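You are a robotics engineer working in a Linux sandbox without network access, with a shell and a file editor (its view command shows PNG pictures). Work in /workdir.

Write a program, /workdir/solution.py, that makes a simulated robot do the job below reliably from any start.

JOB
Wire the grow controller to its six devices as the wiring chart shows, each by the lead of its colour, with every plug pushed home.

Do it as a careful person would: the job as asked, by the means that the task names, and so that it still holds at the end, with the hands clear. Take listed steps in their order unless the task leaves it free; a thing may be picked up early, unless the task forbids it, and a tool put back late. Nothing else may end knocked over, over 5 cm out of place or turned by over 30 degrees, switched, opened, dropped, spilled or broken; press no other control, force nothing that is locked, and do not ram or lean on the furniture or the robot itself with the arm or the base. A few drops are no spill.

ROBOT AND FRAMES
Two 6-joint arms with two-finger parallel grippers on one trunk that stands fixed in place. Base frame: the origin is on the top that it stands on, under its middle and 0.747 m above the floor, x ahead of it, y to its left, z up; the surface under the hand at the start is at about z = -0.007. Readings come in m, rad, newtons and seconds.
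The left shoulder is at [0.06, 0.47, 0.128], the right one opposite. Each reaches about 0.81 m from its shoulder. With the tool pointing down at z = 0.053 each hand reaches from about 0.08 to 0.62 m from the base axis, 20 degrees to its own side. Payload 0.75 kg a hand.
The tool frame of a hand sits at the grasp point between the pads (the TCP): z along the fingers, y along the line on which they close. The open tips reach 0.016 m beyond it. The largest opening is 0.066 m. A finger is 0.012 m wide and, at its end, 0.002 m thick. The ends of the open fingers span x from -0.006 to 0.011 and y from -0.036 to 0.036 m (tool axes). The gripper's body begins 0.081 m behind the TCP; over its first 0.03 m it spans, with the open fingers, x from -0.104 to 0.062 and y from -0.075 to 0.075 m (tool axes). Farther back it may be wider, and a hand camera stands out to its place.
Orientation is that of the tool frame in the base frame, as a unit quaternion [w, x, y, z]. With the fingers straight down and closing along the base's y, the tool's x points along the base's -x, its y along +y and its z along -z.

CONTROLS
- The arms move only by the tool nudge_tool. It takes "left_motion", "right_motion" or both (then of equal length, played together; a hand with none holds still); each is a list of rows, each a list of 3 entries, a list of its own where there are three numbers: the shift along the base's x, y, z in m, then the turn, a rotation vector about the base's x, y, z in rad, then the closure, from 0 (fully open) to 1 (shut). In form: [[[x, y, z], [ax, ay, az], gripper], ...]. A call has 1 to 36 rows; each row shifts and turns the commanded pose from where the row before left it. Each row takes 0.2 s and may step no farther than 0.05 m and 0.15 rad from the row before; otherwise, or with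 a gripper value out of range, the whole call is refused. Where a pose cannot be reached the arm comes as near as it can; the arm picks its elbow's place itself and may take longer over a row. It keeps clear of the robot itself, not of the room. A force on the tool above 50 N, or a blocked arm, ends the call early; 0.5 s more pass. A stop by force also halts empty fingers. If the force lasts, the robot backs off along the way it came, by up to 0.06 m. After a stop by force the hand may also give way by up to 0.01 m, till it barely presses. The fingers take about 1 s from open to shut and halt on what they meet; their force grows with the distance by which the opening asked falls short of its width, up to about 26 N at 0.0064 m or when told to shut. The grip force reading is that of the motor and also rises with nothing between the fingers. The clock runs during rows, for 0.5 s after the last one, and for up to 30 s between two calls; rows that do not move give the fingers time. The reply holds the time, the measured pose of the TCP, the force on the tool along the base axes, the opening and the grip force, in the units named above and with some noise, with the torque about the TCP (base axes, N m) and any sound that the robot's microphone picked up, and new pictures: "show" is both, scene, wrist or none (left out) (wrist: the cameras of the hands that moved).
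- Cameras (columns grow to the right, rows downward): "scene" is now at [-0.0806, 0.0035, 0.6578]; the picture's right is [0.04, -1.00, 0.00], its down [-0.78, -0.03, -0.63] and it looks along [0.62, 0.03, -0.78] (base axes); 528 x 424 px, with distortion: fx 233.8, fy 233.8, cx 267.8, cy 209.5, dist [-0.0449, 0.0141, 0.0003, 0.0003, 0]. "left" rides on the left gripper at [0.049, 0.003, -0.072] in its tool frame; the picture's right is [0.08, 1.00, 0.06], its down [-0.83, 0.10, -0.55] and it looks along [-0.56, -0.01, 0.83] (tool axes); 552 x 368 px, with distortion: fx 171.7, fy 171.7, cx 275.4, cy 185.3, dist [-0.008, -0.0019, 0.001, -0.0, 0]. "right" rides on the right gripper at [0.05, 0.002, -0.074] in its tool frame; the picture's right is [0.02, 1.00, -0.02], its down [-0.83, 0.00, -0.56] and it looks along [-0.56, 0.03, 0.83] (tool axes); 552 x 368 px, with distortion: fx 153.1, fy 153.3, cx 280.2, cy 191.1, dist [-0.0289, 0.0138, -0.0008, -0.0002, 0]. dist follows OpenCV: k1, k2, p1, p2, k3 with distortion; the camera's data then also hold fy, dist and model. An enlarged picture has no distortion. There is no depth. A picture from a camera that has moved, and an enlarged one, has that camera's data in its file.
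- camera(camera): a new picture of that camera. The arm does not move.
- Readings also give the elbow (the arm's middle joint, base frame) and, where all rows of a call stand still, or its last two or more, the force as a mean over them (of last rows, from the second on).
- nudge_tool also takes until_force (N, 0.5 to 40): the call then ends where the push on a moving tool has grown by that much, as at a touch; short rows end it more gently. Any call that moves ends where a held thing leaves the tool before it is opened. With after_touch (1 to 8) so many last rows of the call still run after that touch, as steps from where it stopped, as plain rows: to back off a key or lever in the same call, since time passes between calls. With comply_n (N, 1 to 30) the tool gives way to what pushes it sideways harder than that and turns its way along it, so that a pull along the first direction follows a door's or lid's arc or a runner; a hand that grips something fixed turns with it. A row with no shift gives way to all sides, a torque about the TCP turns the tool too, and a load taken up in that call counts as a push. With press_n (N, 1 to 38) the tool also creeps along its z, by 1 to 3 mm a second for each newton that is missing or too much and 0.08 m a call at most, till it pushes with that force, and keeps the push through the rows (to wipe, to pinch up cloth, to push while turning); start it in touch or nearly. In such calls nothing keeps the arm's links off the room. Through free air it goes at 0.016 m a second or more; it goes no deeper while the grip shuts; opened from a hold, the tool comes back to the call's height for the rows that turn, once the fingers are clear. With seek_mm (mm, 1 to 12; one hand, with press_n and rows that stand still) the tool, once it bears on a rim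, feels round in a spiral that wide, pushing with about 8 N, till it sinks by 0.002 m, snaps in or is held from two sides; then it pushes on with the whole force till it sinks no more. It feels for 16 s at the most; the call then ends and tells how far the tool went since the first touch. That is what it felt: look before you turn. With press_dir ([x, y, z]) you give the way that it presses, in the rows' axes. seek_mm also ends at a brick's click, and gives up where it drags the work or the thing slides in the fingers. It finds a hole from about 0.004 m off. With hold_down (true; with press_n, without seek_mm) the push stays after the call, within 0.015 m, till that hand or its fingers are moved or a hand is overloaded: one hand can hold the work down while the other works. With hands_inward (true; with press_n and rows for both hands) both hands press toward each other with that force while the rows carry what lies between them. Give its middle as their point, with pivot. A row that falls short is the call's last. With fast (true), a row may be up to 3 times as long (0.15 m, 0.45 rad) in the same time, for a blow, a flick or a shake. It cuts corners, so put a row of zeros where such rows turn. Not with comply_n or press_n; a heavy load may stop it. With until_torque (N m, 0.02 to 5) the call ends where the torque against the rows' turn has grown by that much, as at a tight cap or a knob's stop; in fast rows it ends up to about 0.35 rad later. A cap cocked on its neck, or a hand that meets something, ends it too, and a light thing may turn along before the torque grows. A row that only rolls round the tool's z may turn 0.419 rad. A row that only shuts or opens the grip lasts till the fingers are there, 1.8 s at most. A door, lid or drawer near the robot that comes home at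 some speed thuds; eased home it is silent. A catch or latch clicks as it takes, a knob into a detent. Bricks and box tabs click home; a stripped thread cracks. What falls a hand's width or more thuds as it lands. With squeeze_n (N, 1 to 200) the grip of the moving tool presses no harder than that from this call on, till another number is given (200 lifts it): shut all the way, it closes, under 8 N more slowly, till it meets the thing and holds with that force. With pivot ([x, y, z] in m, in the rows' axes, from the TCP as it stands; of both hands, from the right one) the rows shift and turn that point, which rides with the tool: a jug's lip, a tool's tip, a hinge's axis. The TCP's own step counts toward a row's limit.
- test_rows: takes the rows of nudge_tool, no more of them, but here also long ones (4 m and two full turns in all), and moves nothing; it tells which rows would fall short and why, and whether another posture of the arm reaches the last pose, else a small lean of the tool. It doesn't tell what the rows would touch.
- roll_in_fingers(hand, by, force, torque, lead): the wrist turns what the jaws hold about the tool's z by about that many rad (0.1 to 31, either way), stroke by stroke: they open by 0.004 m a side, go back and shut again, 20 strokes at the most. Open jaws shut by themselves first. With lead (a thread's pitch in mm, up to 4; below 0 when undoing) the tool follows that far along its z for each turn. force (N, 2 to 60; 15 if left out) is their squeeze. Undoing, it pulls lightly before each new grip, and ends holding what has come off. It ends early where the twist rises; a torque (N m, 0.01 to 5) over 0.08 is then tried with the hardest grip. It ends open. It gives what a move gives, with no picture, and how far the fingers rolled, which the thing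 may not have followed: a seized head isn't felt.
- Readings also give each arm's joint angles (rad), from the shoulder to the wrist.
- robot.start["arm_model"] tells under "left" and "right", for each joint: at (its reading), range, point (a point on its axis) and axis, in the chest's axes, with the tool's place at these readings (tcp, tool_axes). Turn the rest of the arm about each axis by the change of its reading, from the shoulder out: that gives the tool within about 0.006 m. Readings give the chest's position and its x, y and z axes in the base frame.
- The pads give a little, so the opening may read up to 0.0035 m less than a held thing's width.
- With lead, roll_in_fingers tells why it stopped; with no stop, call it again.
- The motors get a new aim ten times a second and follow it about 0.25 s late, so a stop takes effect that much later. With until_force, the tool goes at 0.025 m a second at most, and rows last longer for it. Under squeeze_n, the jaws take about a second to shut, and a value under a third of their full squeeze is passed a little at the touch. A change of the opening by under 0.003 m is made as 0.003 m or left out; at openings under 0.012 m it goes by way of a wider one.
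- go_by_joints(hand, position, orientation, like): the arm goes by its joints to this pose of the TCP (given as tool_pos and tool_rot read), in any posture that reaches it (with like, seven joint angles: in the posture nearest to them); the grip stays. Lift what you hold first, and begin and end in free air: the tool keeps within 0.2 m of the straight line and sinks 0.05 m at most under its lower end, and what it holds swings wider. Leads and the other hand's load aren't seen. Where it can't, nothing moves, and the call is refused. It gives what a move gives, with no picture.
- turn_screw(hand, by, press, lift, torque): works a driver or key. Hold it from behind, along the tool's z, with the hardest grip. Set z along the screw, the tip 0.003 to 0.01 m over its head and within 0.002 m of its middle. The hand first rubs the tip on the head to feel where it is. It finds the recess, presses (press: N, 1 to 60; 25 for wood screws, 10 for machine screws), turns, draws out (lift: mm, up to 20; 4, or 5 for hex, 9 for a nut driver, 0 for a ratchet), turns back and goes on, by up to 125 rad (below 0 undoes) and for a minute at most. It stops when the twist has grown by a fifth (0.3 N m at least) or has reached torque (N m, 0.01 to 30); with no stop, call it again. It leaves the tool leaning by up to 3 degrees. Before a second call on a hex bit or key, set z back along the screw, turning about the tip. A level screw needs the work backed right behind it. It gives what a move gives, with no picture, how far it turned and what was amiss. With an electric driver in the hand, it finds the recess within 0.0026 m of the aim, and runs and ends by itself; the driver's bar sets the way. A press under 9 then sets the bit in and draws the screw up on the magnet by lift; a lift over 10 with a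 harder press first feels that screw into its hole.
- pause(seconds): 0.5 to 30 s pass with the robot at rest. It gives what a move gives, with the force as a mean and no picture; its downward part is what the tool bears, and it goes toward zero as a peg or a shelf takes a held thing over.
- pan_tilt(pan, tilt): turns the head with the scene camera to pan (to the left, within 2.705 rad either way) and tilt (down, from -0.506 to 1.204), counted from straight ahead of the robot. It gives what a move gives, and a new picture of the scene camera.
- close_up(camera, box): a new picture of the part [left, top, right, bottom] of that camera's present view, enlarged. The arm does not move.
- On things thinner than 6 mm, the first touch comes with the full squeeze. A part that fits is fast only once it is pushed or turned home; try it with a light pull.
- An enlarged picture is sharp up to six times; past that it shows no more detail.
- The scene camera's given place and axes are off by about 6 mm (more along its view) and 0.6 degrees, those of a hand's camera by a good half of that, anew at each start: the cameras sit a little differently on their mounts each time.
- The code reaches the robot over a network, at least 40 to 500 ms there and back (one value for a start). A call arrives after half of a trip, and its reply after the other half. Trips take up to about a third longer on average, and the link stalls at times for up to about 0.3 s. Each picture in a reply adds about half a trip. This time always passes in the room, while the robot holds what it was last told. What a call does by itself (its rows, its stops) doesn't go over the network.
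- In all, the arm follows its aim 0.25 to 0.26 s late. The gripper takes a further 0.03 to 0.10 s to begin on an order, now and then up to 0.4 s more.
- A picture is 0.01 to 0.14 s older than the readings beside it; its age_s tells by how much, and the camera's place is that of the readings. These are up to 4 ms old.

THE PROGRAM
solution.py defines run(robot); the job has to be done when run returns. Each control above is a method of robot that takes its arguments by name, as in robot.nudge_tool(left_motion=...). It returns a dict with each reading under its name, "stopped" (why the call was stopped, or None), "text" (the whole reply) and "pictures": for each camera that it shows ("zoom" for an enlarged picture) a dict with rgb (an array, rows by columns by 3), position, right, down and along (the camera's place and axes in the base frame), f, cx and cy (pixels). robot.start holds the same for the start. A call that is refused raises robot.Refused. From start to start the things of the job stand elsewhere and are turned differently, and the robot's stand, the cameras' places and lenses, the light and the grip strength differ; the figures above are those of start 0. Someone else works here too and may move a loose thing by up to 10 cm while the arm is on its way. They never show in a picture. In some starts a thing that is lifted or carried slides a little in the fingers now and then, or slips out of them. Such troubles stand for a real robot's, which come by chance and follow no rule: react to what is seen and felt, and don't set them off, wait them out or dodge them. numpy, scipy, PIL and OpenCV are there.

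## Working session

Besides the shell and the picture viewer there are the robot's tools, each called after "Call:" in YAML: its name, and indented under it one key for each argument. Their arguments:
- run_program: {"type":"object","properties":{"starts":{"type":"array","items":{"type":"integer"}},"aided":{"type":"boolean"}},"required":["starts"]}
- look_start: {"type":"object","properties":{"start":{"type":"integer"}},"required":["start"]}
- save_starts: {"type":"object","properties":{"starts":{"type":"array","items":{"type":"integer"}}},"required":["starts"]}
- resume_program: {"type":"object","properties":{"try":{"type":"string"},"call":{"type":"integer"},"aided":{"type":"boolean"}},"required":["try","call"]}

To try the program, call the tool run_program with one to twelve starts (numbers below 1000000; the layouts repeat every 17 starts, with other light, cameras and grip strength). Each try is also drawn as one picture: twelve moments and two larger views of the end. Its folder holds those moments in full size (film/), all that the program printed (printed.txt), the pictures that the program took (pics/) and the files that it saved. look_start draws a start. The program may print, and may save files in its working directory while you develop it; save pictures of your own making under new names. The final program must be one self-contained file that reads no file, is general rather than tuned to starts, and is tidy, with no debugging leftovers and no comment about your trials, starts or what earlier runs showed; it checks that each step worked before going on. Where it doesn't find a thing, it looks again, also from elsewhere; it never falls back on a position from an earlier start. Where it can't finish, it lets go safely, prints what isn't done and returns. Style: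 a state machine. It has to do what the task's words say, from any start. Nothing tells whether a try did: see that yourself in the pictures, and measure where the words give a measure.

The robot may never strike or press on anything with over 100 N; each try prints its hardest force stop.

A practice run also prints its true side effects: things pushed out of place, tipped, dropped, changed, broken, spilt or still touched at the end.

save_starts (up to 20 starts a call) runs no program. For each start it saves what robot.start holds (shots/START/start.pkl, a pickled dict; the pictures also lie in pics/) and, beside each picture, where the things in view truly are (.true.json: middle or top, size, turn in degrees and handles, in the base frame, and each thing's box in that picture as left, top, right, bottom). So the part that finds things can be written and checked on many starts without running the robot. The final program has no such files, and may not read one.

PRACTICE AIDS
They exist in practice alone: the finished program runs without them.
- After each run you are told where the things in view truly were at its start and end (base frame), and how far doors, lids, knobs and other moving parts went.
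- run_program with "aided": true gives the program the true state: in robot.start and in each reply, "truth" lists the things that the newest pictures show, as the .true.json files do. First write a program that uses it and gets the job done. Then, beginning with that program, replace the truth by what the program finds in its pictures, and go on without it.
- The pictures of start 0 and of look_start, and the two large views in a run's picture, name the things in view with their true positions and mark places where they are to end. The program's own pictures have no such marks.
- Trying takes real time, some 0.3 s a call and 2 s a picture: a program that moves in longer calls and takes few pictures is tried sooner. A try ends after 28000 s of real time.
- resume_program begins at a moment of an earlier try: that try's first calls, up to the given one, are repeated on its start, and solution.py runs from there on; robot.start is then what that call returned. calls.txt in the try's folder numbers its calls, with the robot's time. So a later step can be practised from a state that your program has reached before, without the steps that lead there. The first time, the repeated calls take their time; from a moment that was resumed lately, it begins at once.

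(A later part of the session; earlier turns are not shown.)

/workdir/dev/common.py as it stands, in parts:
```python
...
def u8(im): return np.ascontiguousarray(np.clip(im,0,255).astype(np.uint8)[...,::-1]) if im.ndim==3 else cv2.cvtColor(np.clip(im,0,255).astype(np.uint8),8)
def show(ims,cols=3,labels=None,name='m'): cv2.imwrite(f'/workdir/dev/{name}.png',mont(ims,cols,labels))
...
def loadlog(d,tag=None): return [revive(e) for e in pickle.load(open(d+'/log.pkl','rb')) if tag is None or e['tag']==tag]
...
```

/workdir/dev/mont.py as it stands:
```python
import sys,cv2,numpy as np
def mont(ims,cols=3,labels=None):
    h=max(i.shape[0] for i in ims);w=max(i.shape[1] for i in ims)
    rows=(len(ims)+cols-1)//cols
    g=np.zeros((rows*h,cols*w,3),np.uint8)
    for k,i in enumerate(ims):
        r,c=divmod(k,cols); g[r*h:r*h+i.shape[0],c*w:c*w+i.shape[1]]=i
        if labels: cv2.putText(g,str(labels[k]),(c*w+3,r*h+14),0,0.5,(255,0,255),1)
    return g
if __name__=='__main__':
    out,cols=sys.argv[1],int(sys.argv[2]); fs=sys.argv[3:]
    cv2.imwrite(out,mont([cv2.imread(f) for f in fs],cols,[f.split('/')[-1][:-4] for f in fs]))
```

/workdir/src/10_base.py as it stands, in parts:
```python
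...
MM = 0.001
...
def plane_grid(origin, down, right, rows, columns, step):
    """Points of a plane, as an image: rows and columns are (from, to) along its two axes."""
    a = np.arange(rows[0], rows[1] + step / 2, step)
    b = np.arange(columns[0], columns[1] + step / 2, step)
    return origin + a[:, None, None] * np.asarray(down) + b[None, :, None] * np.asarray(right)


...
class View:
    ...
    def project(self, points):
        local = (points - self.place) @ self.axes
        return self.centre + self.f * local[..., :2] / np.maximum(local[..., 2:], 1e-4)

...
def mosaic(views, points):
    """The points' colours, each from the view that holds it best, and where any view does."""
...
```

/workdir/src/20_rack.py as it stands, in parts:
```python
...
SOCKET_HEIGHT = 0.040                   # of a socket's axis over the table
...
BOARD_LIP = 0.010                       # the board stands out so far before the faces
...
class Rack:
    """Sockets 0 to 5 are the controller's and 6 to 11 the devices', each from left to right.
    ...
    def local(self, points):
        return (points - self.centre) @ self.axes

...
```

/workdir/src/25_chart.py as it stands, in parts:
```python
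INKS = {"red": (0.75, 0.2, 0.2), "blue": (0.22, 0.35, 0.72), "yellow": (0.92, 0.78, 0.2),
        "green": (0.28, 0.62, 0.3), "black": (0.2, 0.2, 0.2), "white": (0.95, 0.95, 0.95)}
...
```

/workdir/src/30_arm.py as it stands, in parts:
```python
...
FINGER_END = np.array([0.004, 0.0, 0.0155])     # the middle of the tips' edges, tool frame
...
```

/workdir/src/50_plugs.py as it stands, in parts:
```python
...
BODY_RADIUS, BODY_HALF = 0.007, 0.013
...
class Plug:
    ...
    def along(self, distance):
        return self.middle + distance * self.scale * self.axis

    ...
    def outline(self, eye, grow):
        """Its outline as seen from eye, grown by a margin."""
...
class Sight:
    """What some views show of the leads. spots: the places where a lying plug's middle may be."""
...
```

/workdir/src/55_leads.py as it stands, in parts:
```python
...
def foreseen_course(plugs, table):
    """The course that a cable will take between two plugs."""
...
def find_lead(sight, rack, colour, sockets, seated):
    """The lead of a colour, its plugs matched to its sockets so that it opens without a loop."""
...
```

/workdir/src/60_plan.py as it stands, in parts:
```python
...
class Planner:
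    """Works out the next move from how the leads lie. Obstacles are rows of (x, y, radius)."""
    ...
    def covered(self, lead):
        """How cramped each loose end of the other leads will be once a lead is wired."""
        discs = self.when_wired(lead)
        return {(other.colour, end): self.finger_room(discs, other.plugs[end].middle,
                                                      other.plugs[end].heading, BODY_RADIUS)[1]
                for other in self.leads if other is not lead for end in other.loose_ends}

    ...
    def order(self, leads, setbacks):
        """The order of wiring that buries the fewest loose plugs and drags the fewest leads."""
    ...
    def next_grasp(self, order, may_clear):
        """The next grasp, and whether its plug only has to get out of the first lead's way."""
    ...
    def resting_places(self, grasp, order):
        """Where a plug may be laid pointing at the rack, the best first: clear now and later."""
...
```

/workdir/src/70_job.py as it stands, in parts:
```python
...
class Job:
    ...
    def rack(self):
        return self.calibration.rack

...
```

View /workdir/dev/m.png

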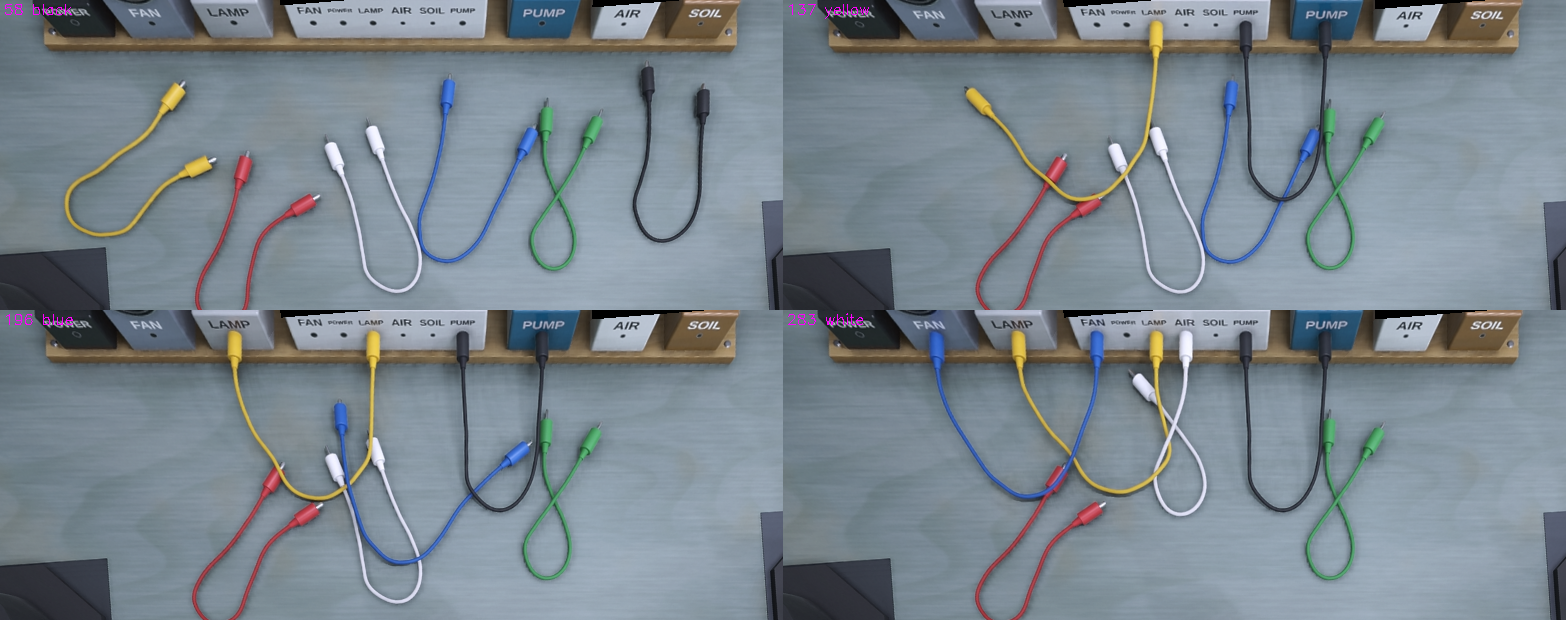

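```bash
cd /workdir/dev && cat >> common.py <<'EOF'
WIRING=dict(red=(1,6),blue=(0,7),yellow=(2,8),white=(3,10),green=(4,11),black=(5,9))
BGR=dict(red=(0,255,255),blue=(0,200,255),yellow=(255,0,0),white=(200,0,200),green=(255,0,255),black=(0,255,0))
def table_spots(rack,table):
    o=np.r_[rack.centre[:2],table+BODY_RADIUS*rack.scale]
    return plane_grid(o,-rack.inward,rack.left,(BOARD_LIP+BODY_RADIUS,.42),(-.56,.56),2*MM).reshape(-1,3)
def draw_top(views,rack,table,leads=(),st=1.2*MM,half=.46,depth=.30,grasp=None,marks=()):
    g=plane_grid(np.r_[rack.centre[:2],table+.003],-rack.inward,-rack.left,(-.045,depth),(-half,half),st);im=u8(mosaic(views,g)[0]);eye=views[0].place
    def px(p,flat=False):
        if not flat: p=eye+(p-eye)*(table+.003-eye[2])/(p[2]-eye[2])
        l=rack.local(p);return (int((half-l[1])/st+.5),int((.045-l[0])/st+.5))
    for L in leads:
        for x in L.course: cv2.circle(im,px(x),1,BGR[L.colour],-1)
        for k,p in enumerate(L.plugs):
            cv2.line(im,px(p.along(-.013)),px(p.along(.013)),BGR[L.colour],2 if p.score else 1)
            if not L.seated[k]: cv2.putText(im,'LR'[k] if p.score else 'lr'[k]+'?',px(p.along(.03)),0,.4,(0,0,0),1)
    if grasp:
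        for s in(-1,1): cv2.line(im,*[px(grasp.place+grasp.axes@(FINGER_END+[x,s*(grasp.opening/2+.001),0])) for x in(-.005,.005)],(255,255,255),2)
    for m in marks: cv2.circle(im,px(m),5,(0,0,255),1)
    return im
EOF
cat > t_lead.py <<'EOF'
from common import *
ims=[];lab=[]
for s in eval(sys.argv[1]):
    e=loadlog(f'/workdir/runs/013_start{s}','cal')[0];cal=e['cal'];rack=Rack(cal.rack.shape);table=rack.centre[2]-SOCKET_HEIGHT;t0=time.time()
    S=Sight(e['views'],table_spots(rack,table),rack.scale);t1=time.time()
    leads=[find_lead(S,rack,c,WIRING[c],set()) for c in WIRING];t2=time.time()
    P=Planner(cal.eyes[1:],rack,S,leads,[]);order=P.order(leads,dict.fromkeys(INKS,0));t3=time.time()
    g,clear=P.next_grasp(order,True);t4=time.time();rest=P.resting_places(g,order)
    cov={L.colour:P.covered(L) for L in leads};names=[L.colour for L in order]
    bur=[(a[:3],b[:3],k,int(cov[a][b,k])) for i,a in enumerate(names) for b in names[i+1:] for k in(0,1) if cov[a][b,k]>1]
    print(s,[n[:3] for n in names],g.arm.side,g.lead.colour,g.end,'%.1f'%g.cost,clear,bur,'t',np.diff([t0,t1,t2,t3,t4,time.time()]))
    ims.append(draw_top(e['views'],rack,table,leads,grasp=g,marks=rest[:1] if clear else ()));lab.append(str(s))
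show(ims,2,lab)
EOF
python t_lead.py "(18,19,20,21,22,23,25,28,29,30,31,32)"
```

```text
18 ['red', 'yel', 'blu', 'gre', 'whi', 'bla'] left red 1 0.1 False [('yel', 'whi', 1, 48), ('gre', 'bla', 1, 2)] t [0.21 1.53 0.07 0.04 0.05]
19 ['yel', 'gre', 'whi', 'red', 'blu', 'bla'] left yellow 1 0.1 False [('gre', 'blu', 0, 11), ('gre', 'blu', 1, 1), ('whi', 'blu', 0, 43), ('whi', 'blu', 1, 2)] t [0.2  1.83 0.07 0.04 0.04]
20 ['red', 'whi', 'yel', 'blu', 'gre', 'bla'] left red 0 0.1 False [('whi', 'bla', 0, 63), ('gre', 'bla', 1, 17)] t [0.2  1.58 0.07 0.04 0.05]
21 ['red', 'bla', 'gre', 'whi', 'yel', 'blu'] left yellow 1 0.1 True [('red', 'yel', 1, 38), ('bla', 'gre', 1, 73), ('bla', 'blu', 1, 32), ('whi', 'blu', 0, 38), ('whi', 'blu', 1, 43)] t [0.2  1.83 0.08 0.02 0.08]
22 ['gre', 'bla', 'whi', 'yel', 'red', 'blu'] right black 0 0.1 True [('gre', 'bla', 0, 3), ('gre', 'blu', 1, 40), ('bla', 'blu', 1, 16), ('yel', 'red', 1, 58), ('yel', 'blu', 0, 27), ('red', 'blu', 0, 15)] t [0.22 1.75 0.08 0.07 0.06]
23 ['blu', 'gre', 'bla', 'whi', 'yel', 'red'] left red 1 0.1 True [('blu', 'red', 1, 6), ('gre', 'bla', 0, 51), ('yel', 'red', 0, 24)] t [0.2  2.04 0.07 0.01 0.09]
25 ['blu', 'gre', 'bla', 'whi', 'red', 'yel'] left blue 0 4.3 False [('gre', 'bla', 0, 9), ('red', 'yel', 0, 2), ('red', 'yel', 1, 49)] t [0.2  1.52 0.07 0.15 0.05]
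28 ['yel', 'whi', 'red', 'blu', 'gre', 'bla'] left red 0 0.3 True [('yel', 'red', 0, 36), ('whi', 'blu', 0, 45)] t [0.2  1.52 0.07 0.02 0.06]
29 ['gre', 'bla', 'whi', 'red', 'blu', 'yel'] right green 0 0.1 False [] t [0.19 1.97 0.07 0.1  0.05]
30 ['whi', 'red', 'yel', 'blu', 'gre', 'bla'] right white 1 3.5 False [] t [0.2  1.4  0.07 0.05 0.05]
31 ['blu', 'gre', 'whi', 'red', 'yel', 'bla'] left white 0 0.3 True [('blu', 'whi', 0, 49), ('gre', 'bla', 0, 1), ('gre', 'bla', 1, 26)] t [0.2  1.47 0.07 0.02 0.05]
32 ['bla', 'gre', 'whi', 'yel', 'red', 'blu'] right blue 1 0.1 True [('bla', 'blu', 1, 17), ('whi', 'blu', 1, 25)] t [0.2  1.94 0.07 0.04 0.08]
```

View /workdir/dev/m.png

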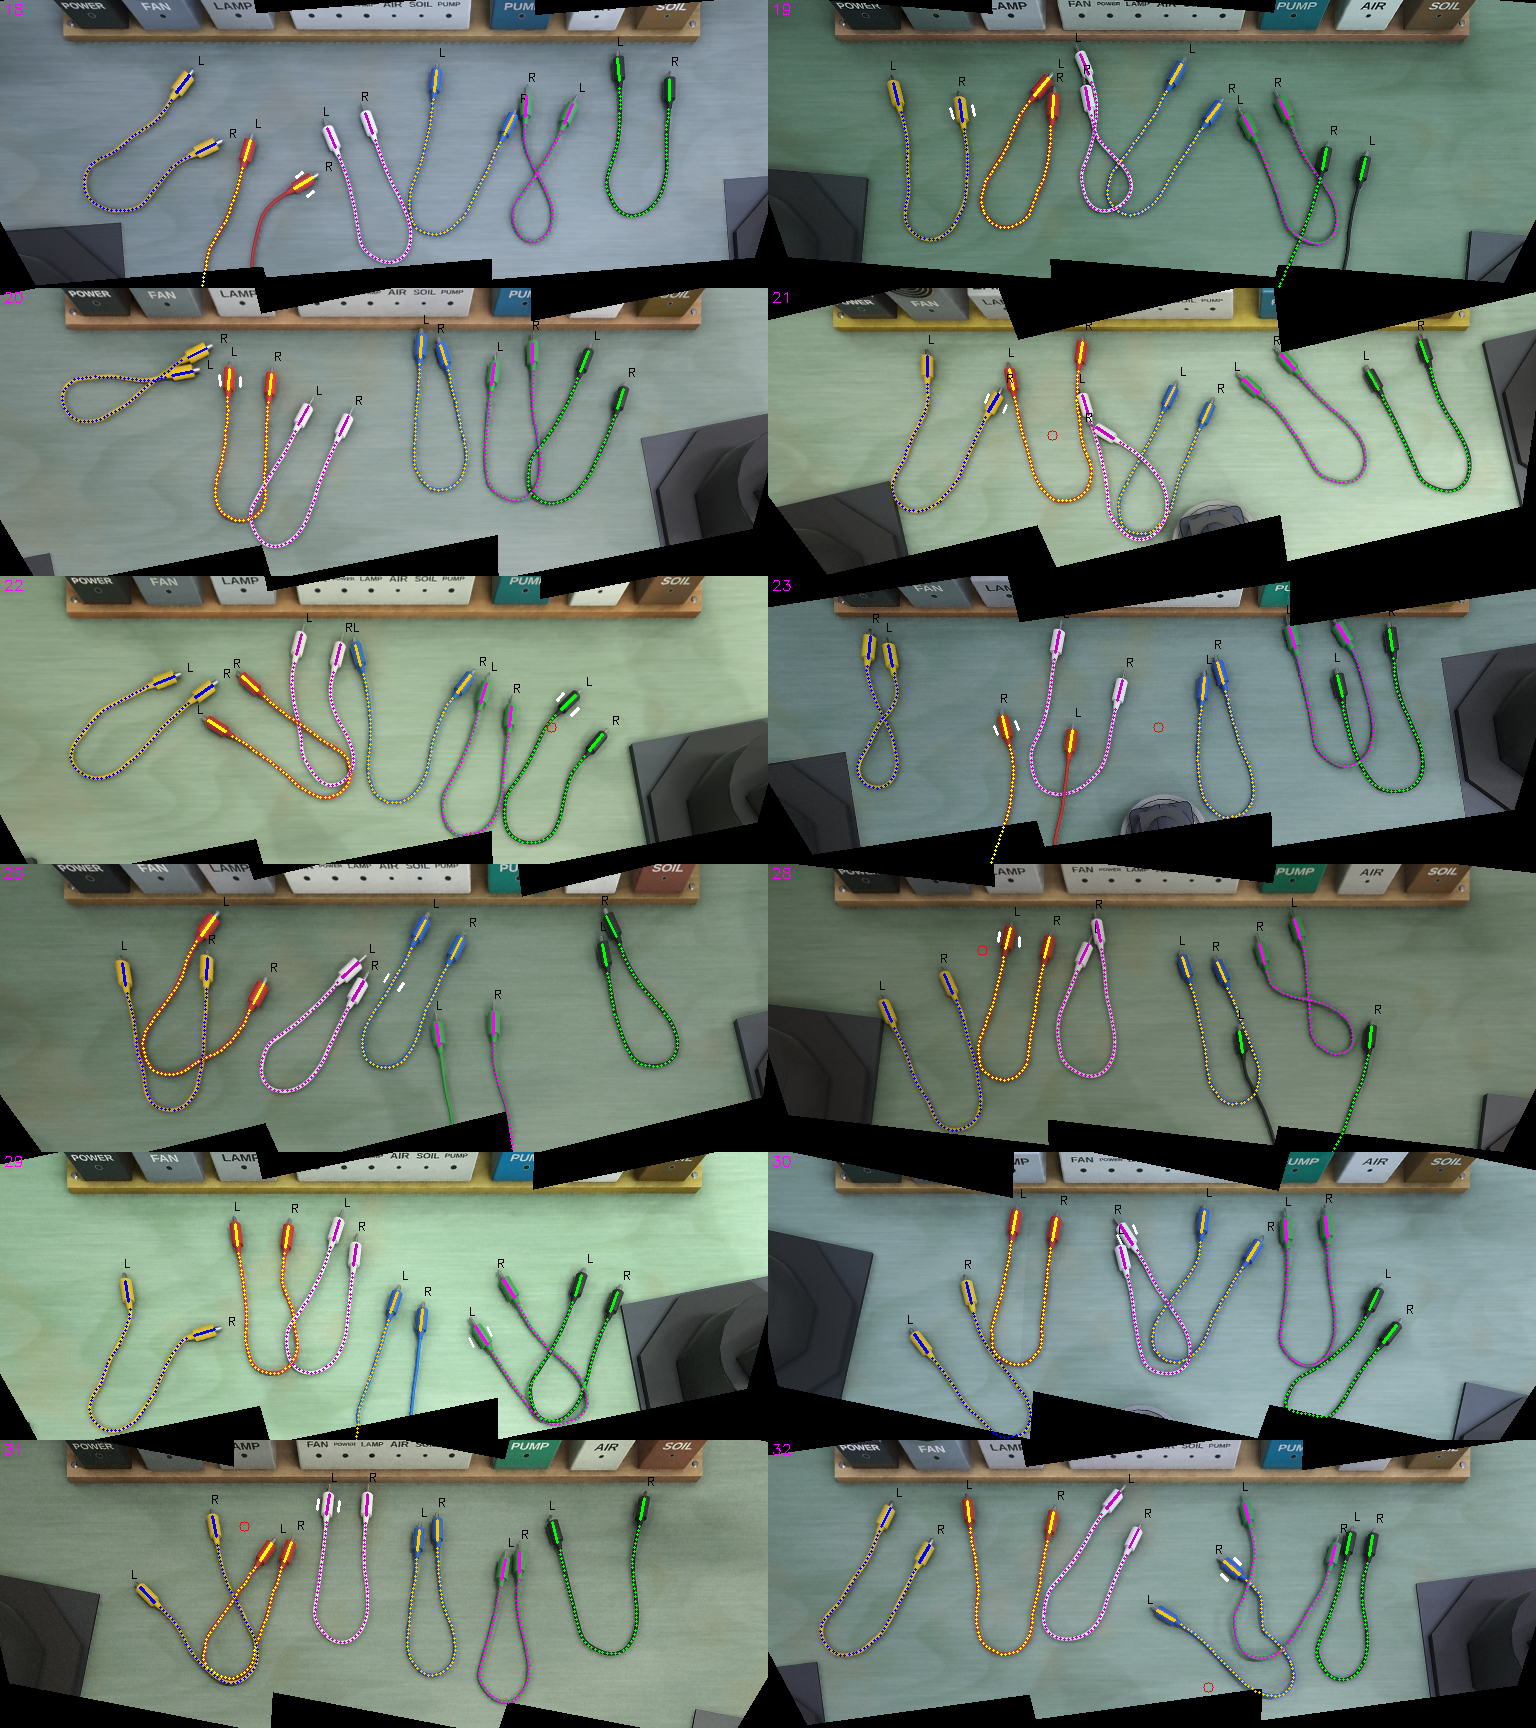

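```bash
cd /workdir/dev && cat > t_lead2.py <<'EOF'
from common import *
# t_lead2.py RUN:sel RUN:sel ...   overview with traced leads (+ foreseen course of wired leads in grey)
ims=[];lab=[]
for a in sys.argv[1:]:
    r,sel=a.split(':',1);L=loadlog('/workdir/runs/'+r,'overview');sel=eval(sel)
    for e in (L[sel] if isinstance(sel,slice) else [L[i] for i in sel]):
        rack=Rack(e['rack'].shape);table=e['table'];S=Sight(e['views'],table_spots(rack,table),rack.scale)
        leads=[l for l in (find_lead(S,rack,c,WIRING[c],set(e['seated'])) for c in WIRING) if l]
        BGR['x']=(90,90,90);extra=[replace(l,colour='x',course=foreseen_course(l.plugs,table)) for l in leads if all(l.seated)]
        ims.append(draw_top(e['views'],rack,table,extra+leads,depth=.36));lab.append('%s %d'%(r[9:],e['call']))
show(ims,2,lab)
EOF
python t_lead2.py "018_start18:[3,6,8,10,12,-1]" "018_start31:[3,6,9,-1]"
```

```text
(no output)
```

View /workdir/dev/m.png

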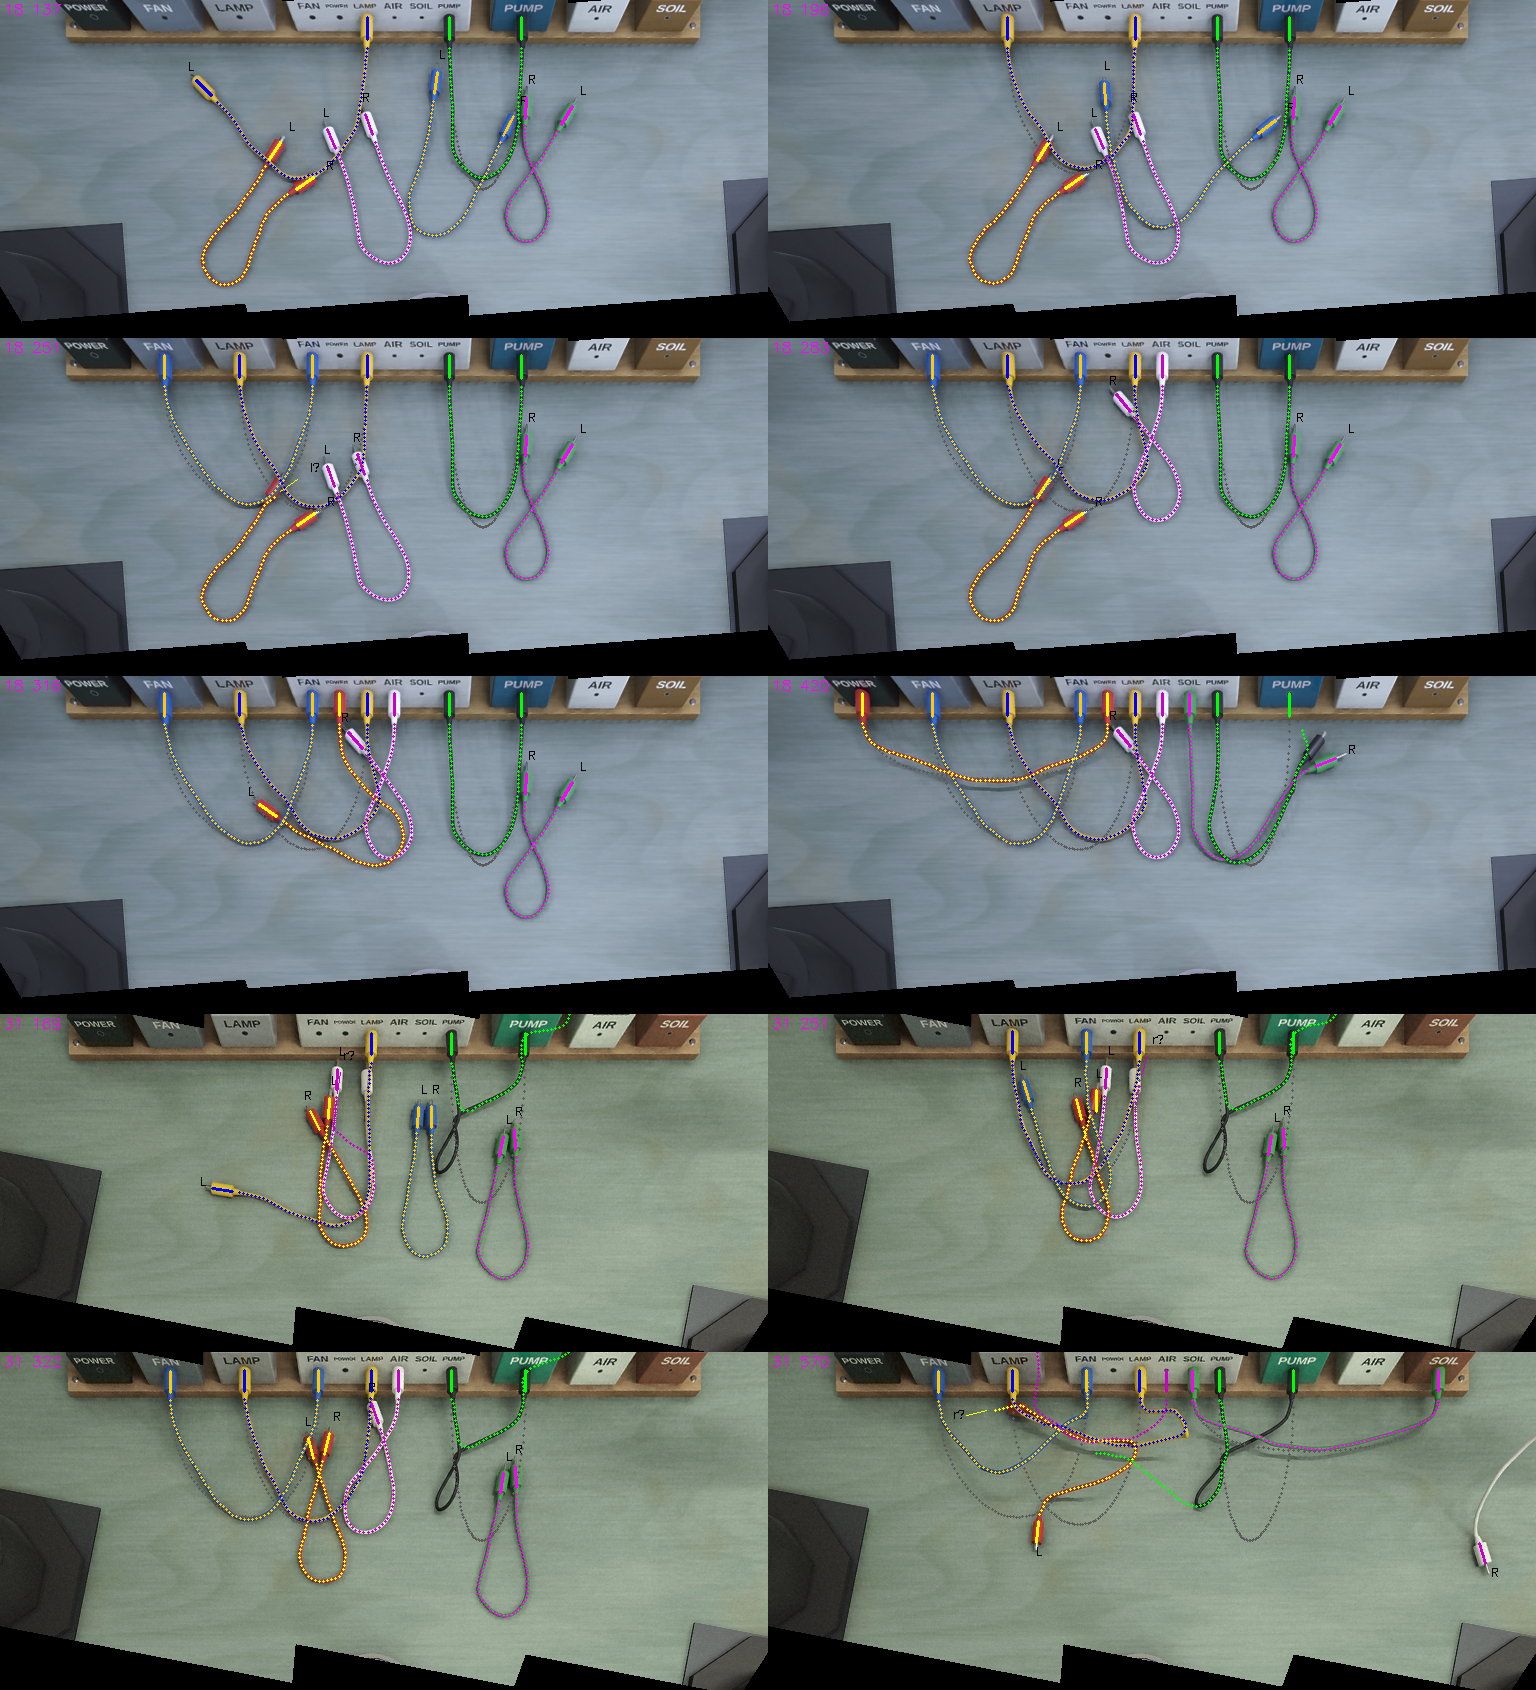

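```bash
cd /workdir/dev && cat > t_held.py <<'EOF'
from common import *
ims=[];lab=[]
for r in sys.argv[1].split(','):
    for e in loadlog('/workdir/runs/'+r,'snap'):
        if not e.get('fit'): continue
        v=e['view'];im=u8(v.rgb);place,axes=e['arm'].pose;h=e['fit'];p=replace(h,middle=place+axes@h.middle,axis=axes@h.axis)
        c=v.project(p.middle).astype(int)
        for x in v.project(p.outline(v.place,0))[0]: cv2.circle(im,tuple(int(k*16) for k in x),22,(255,0,255),-1,cv2.LINE_AA,4)
        ims.append(np.ascontiguousarray(im[:,max(c[0]-90,0):max(c[0]-90,0)+180][::-1,::-1]));lab.append('%d'%e['call'])
sel=eval(sys.argv[2]);show(ims[sel],9,lab[sel])
EOF
python t_held.py 018_start18,018_start31 "slice(0,27)"
```

```text
(no output)
```

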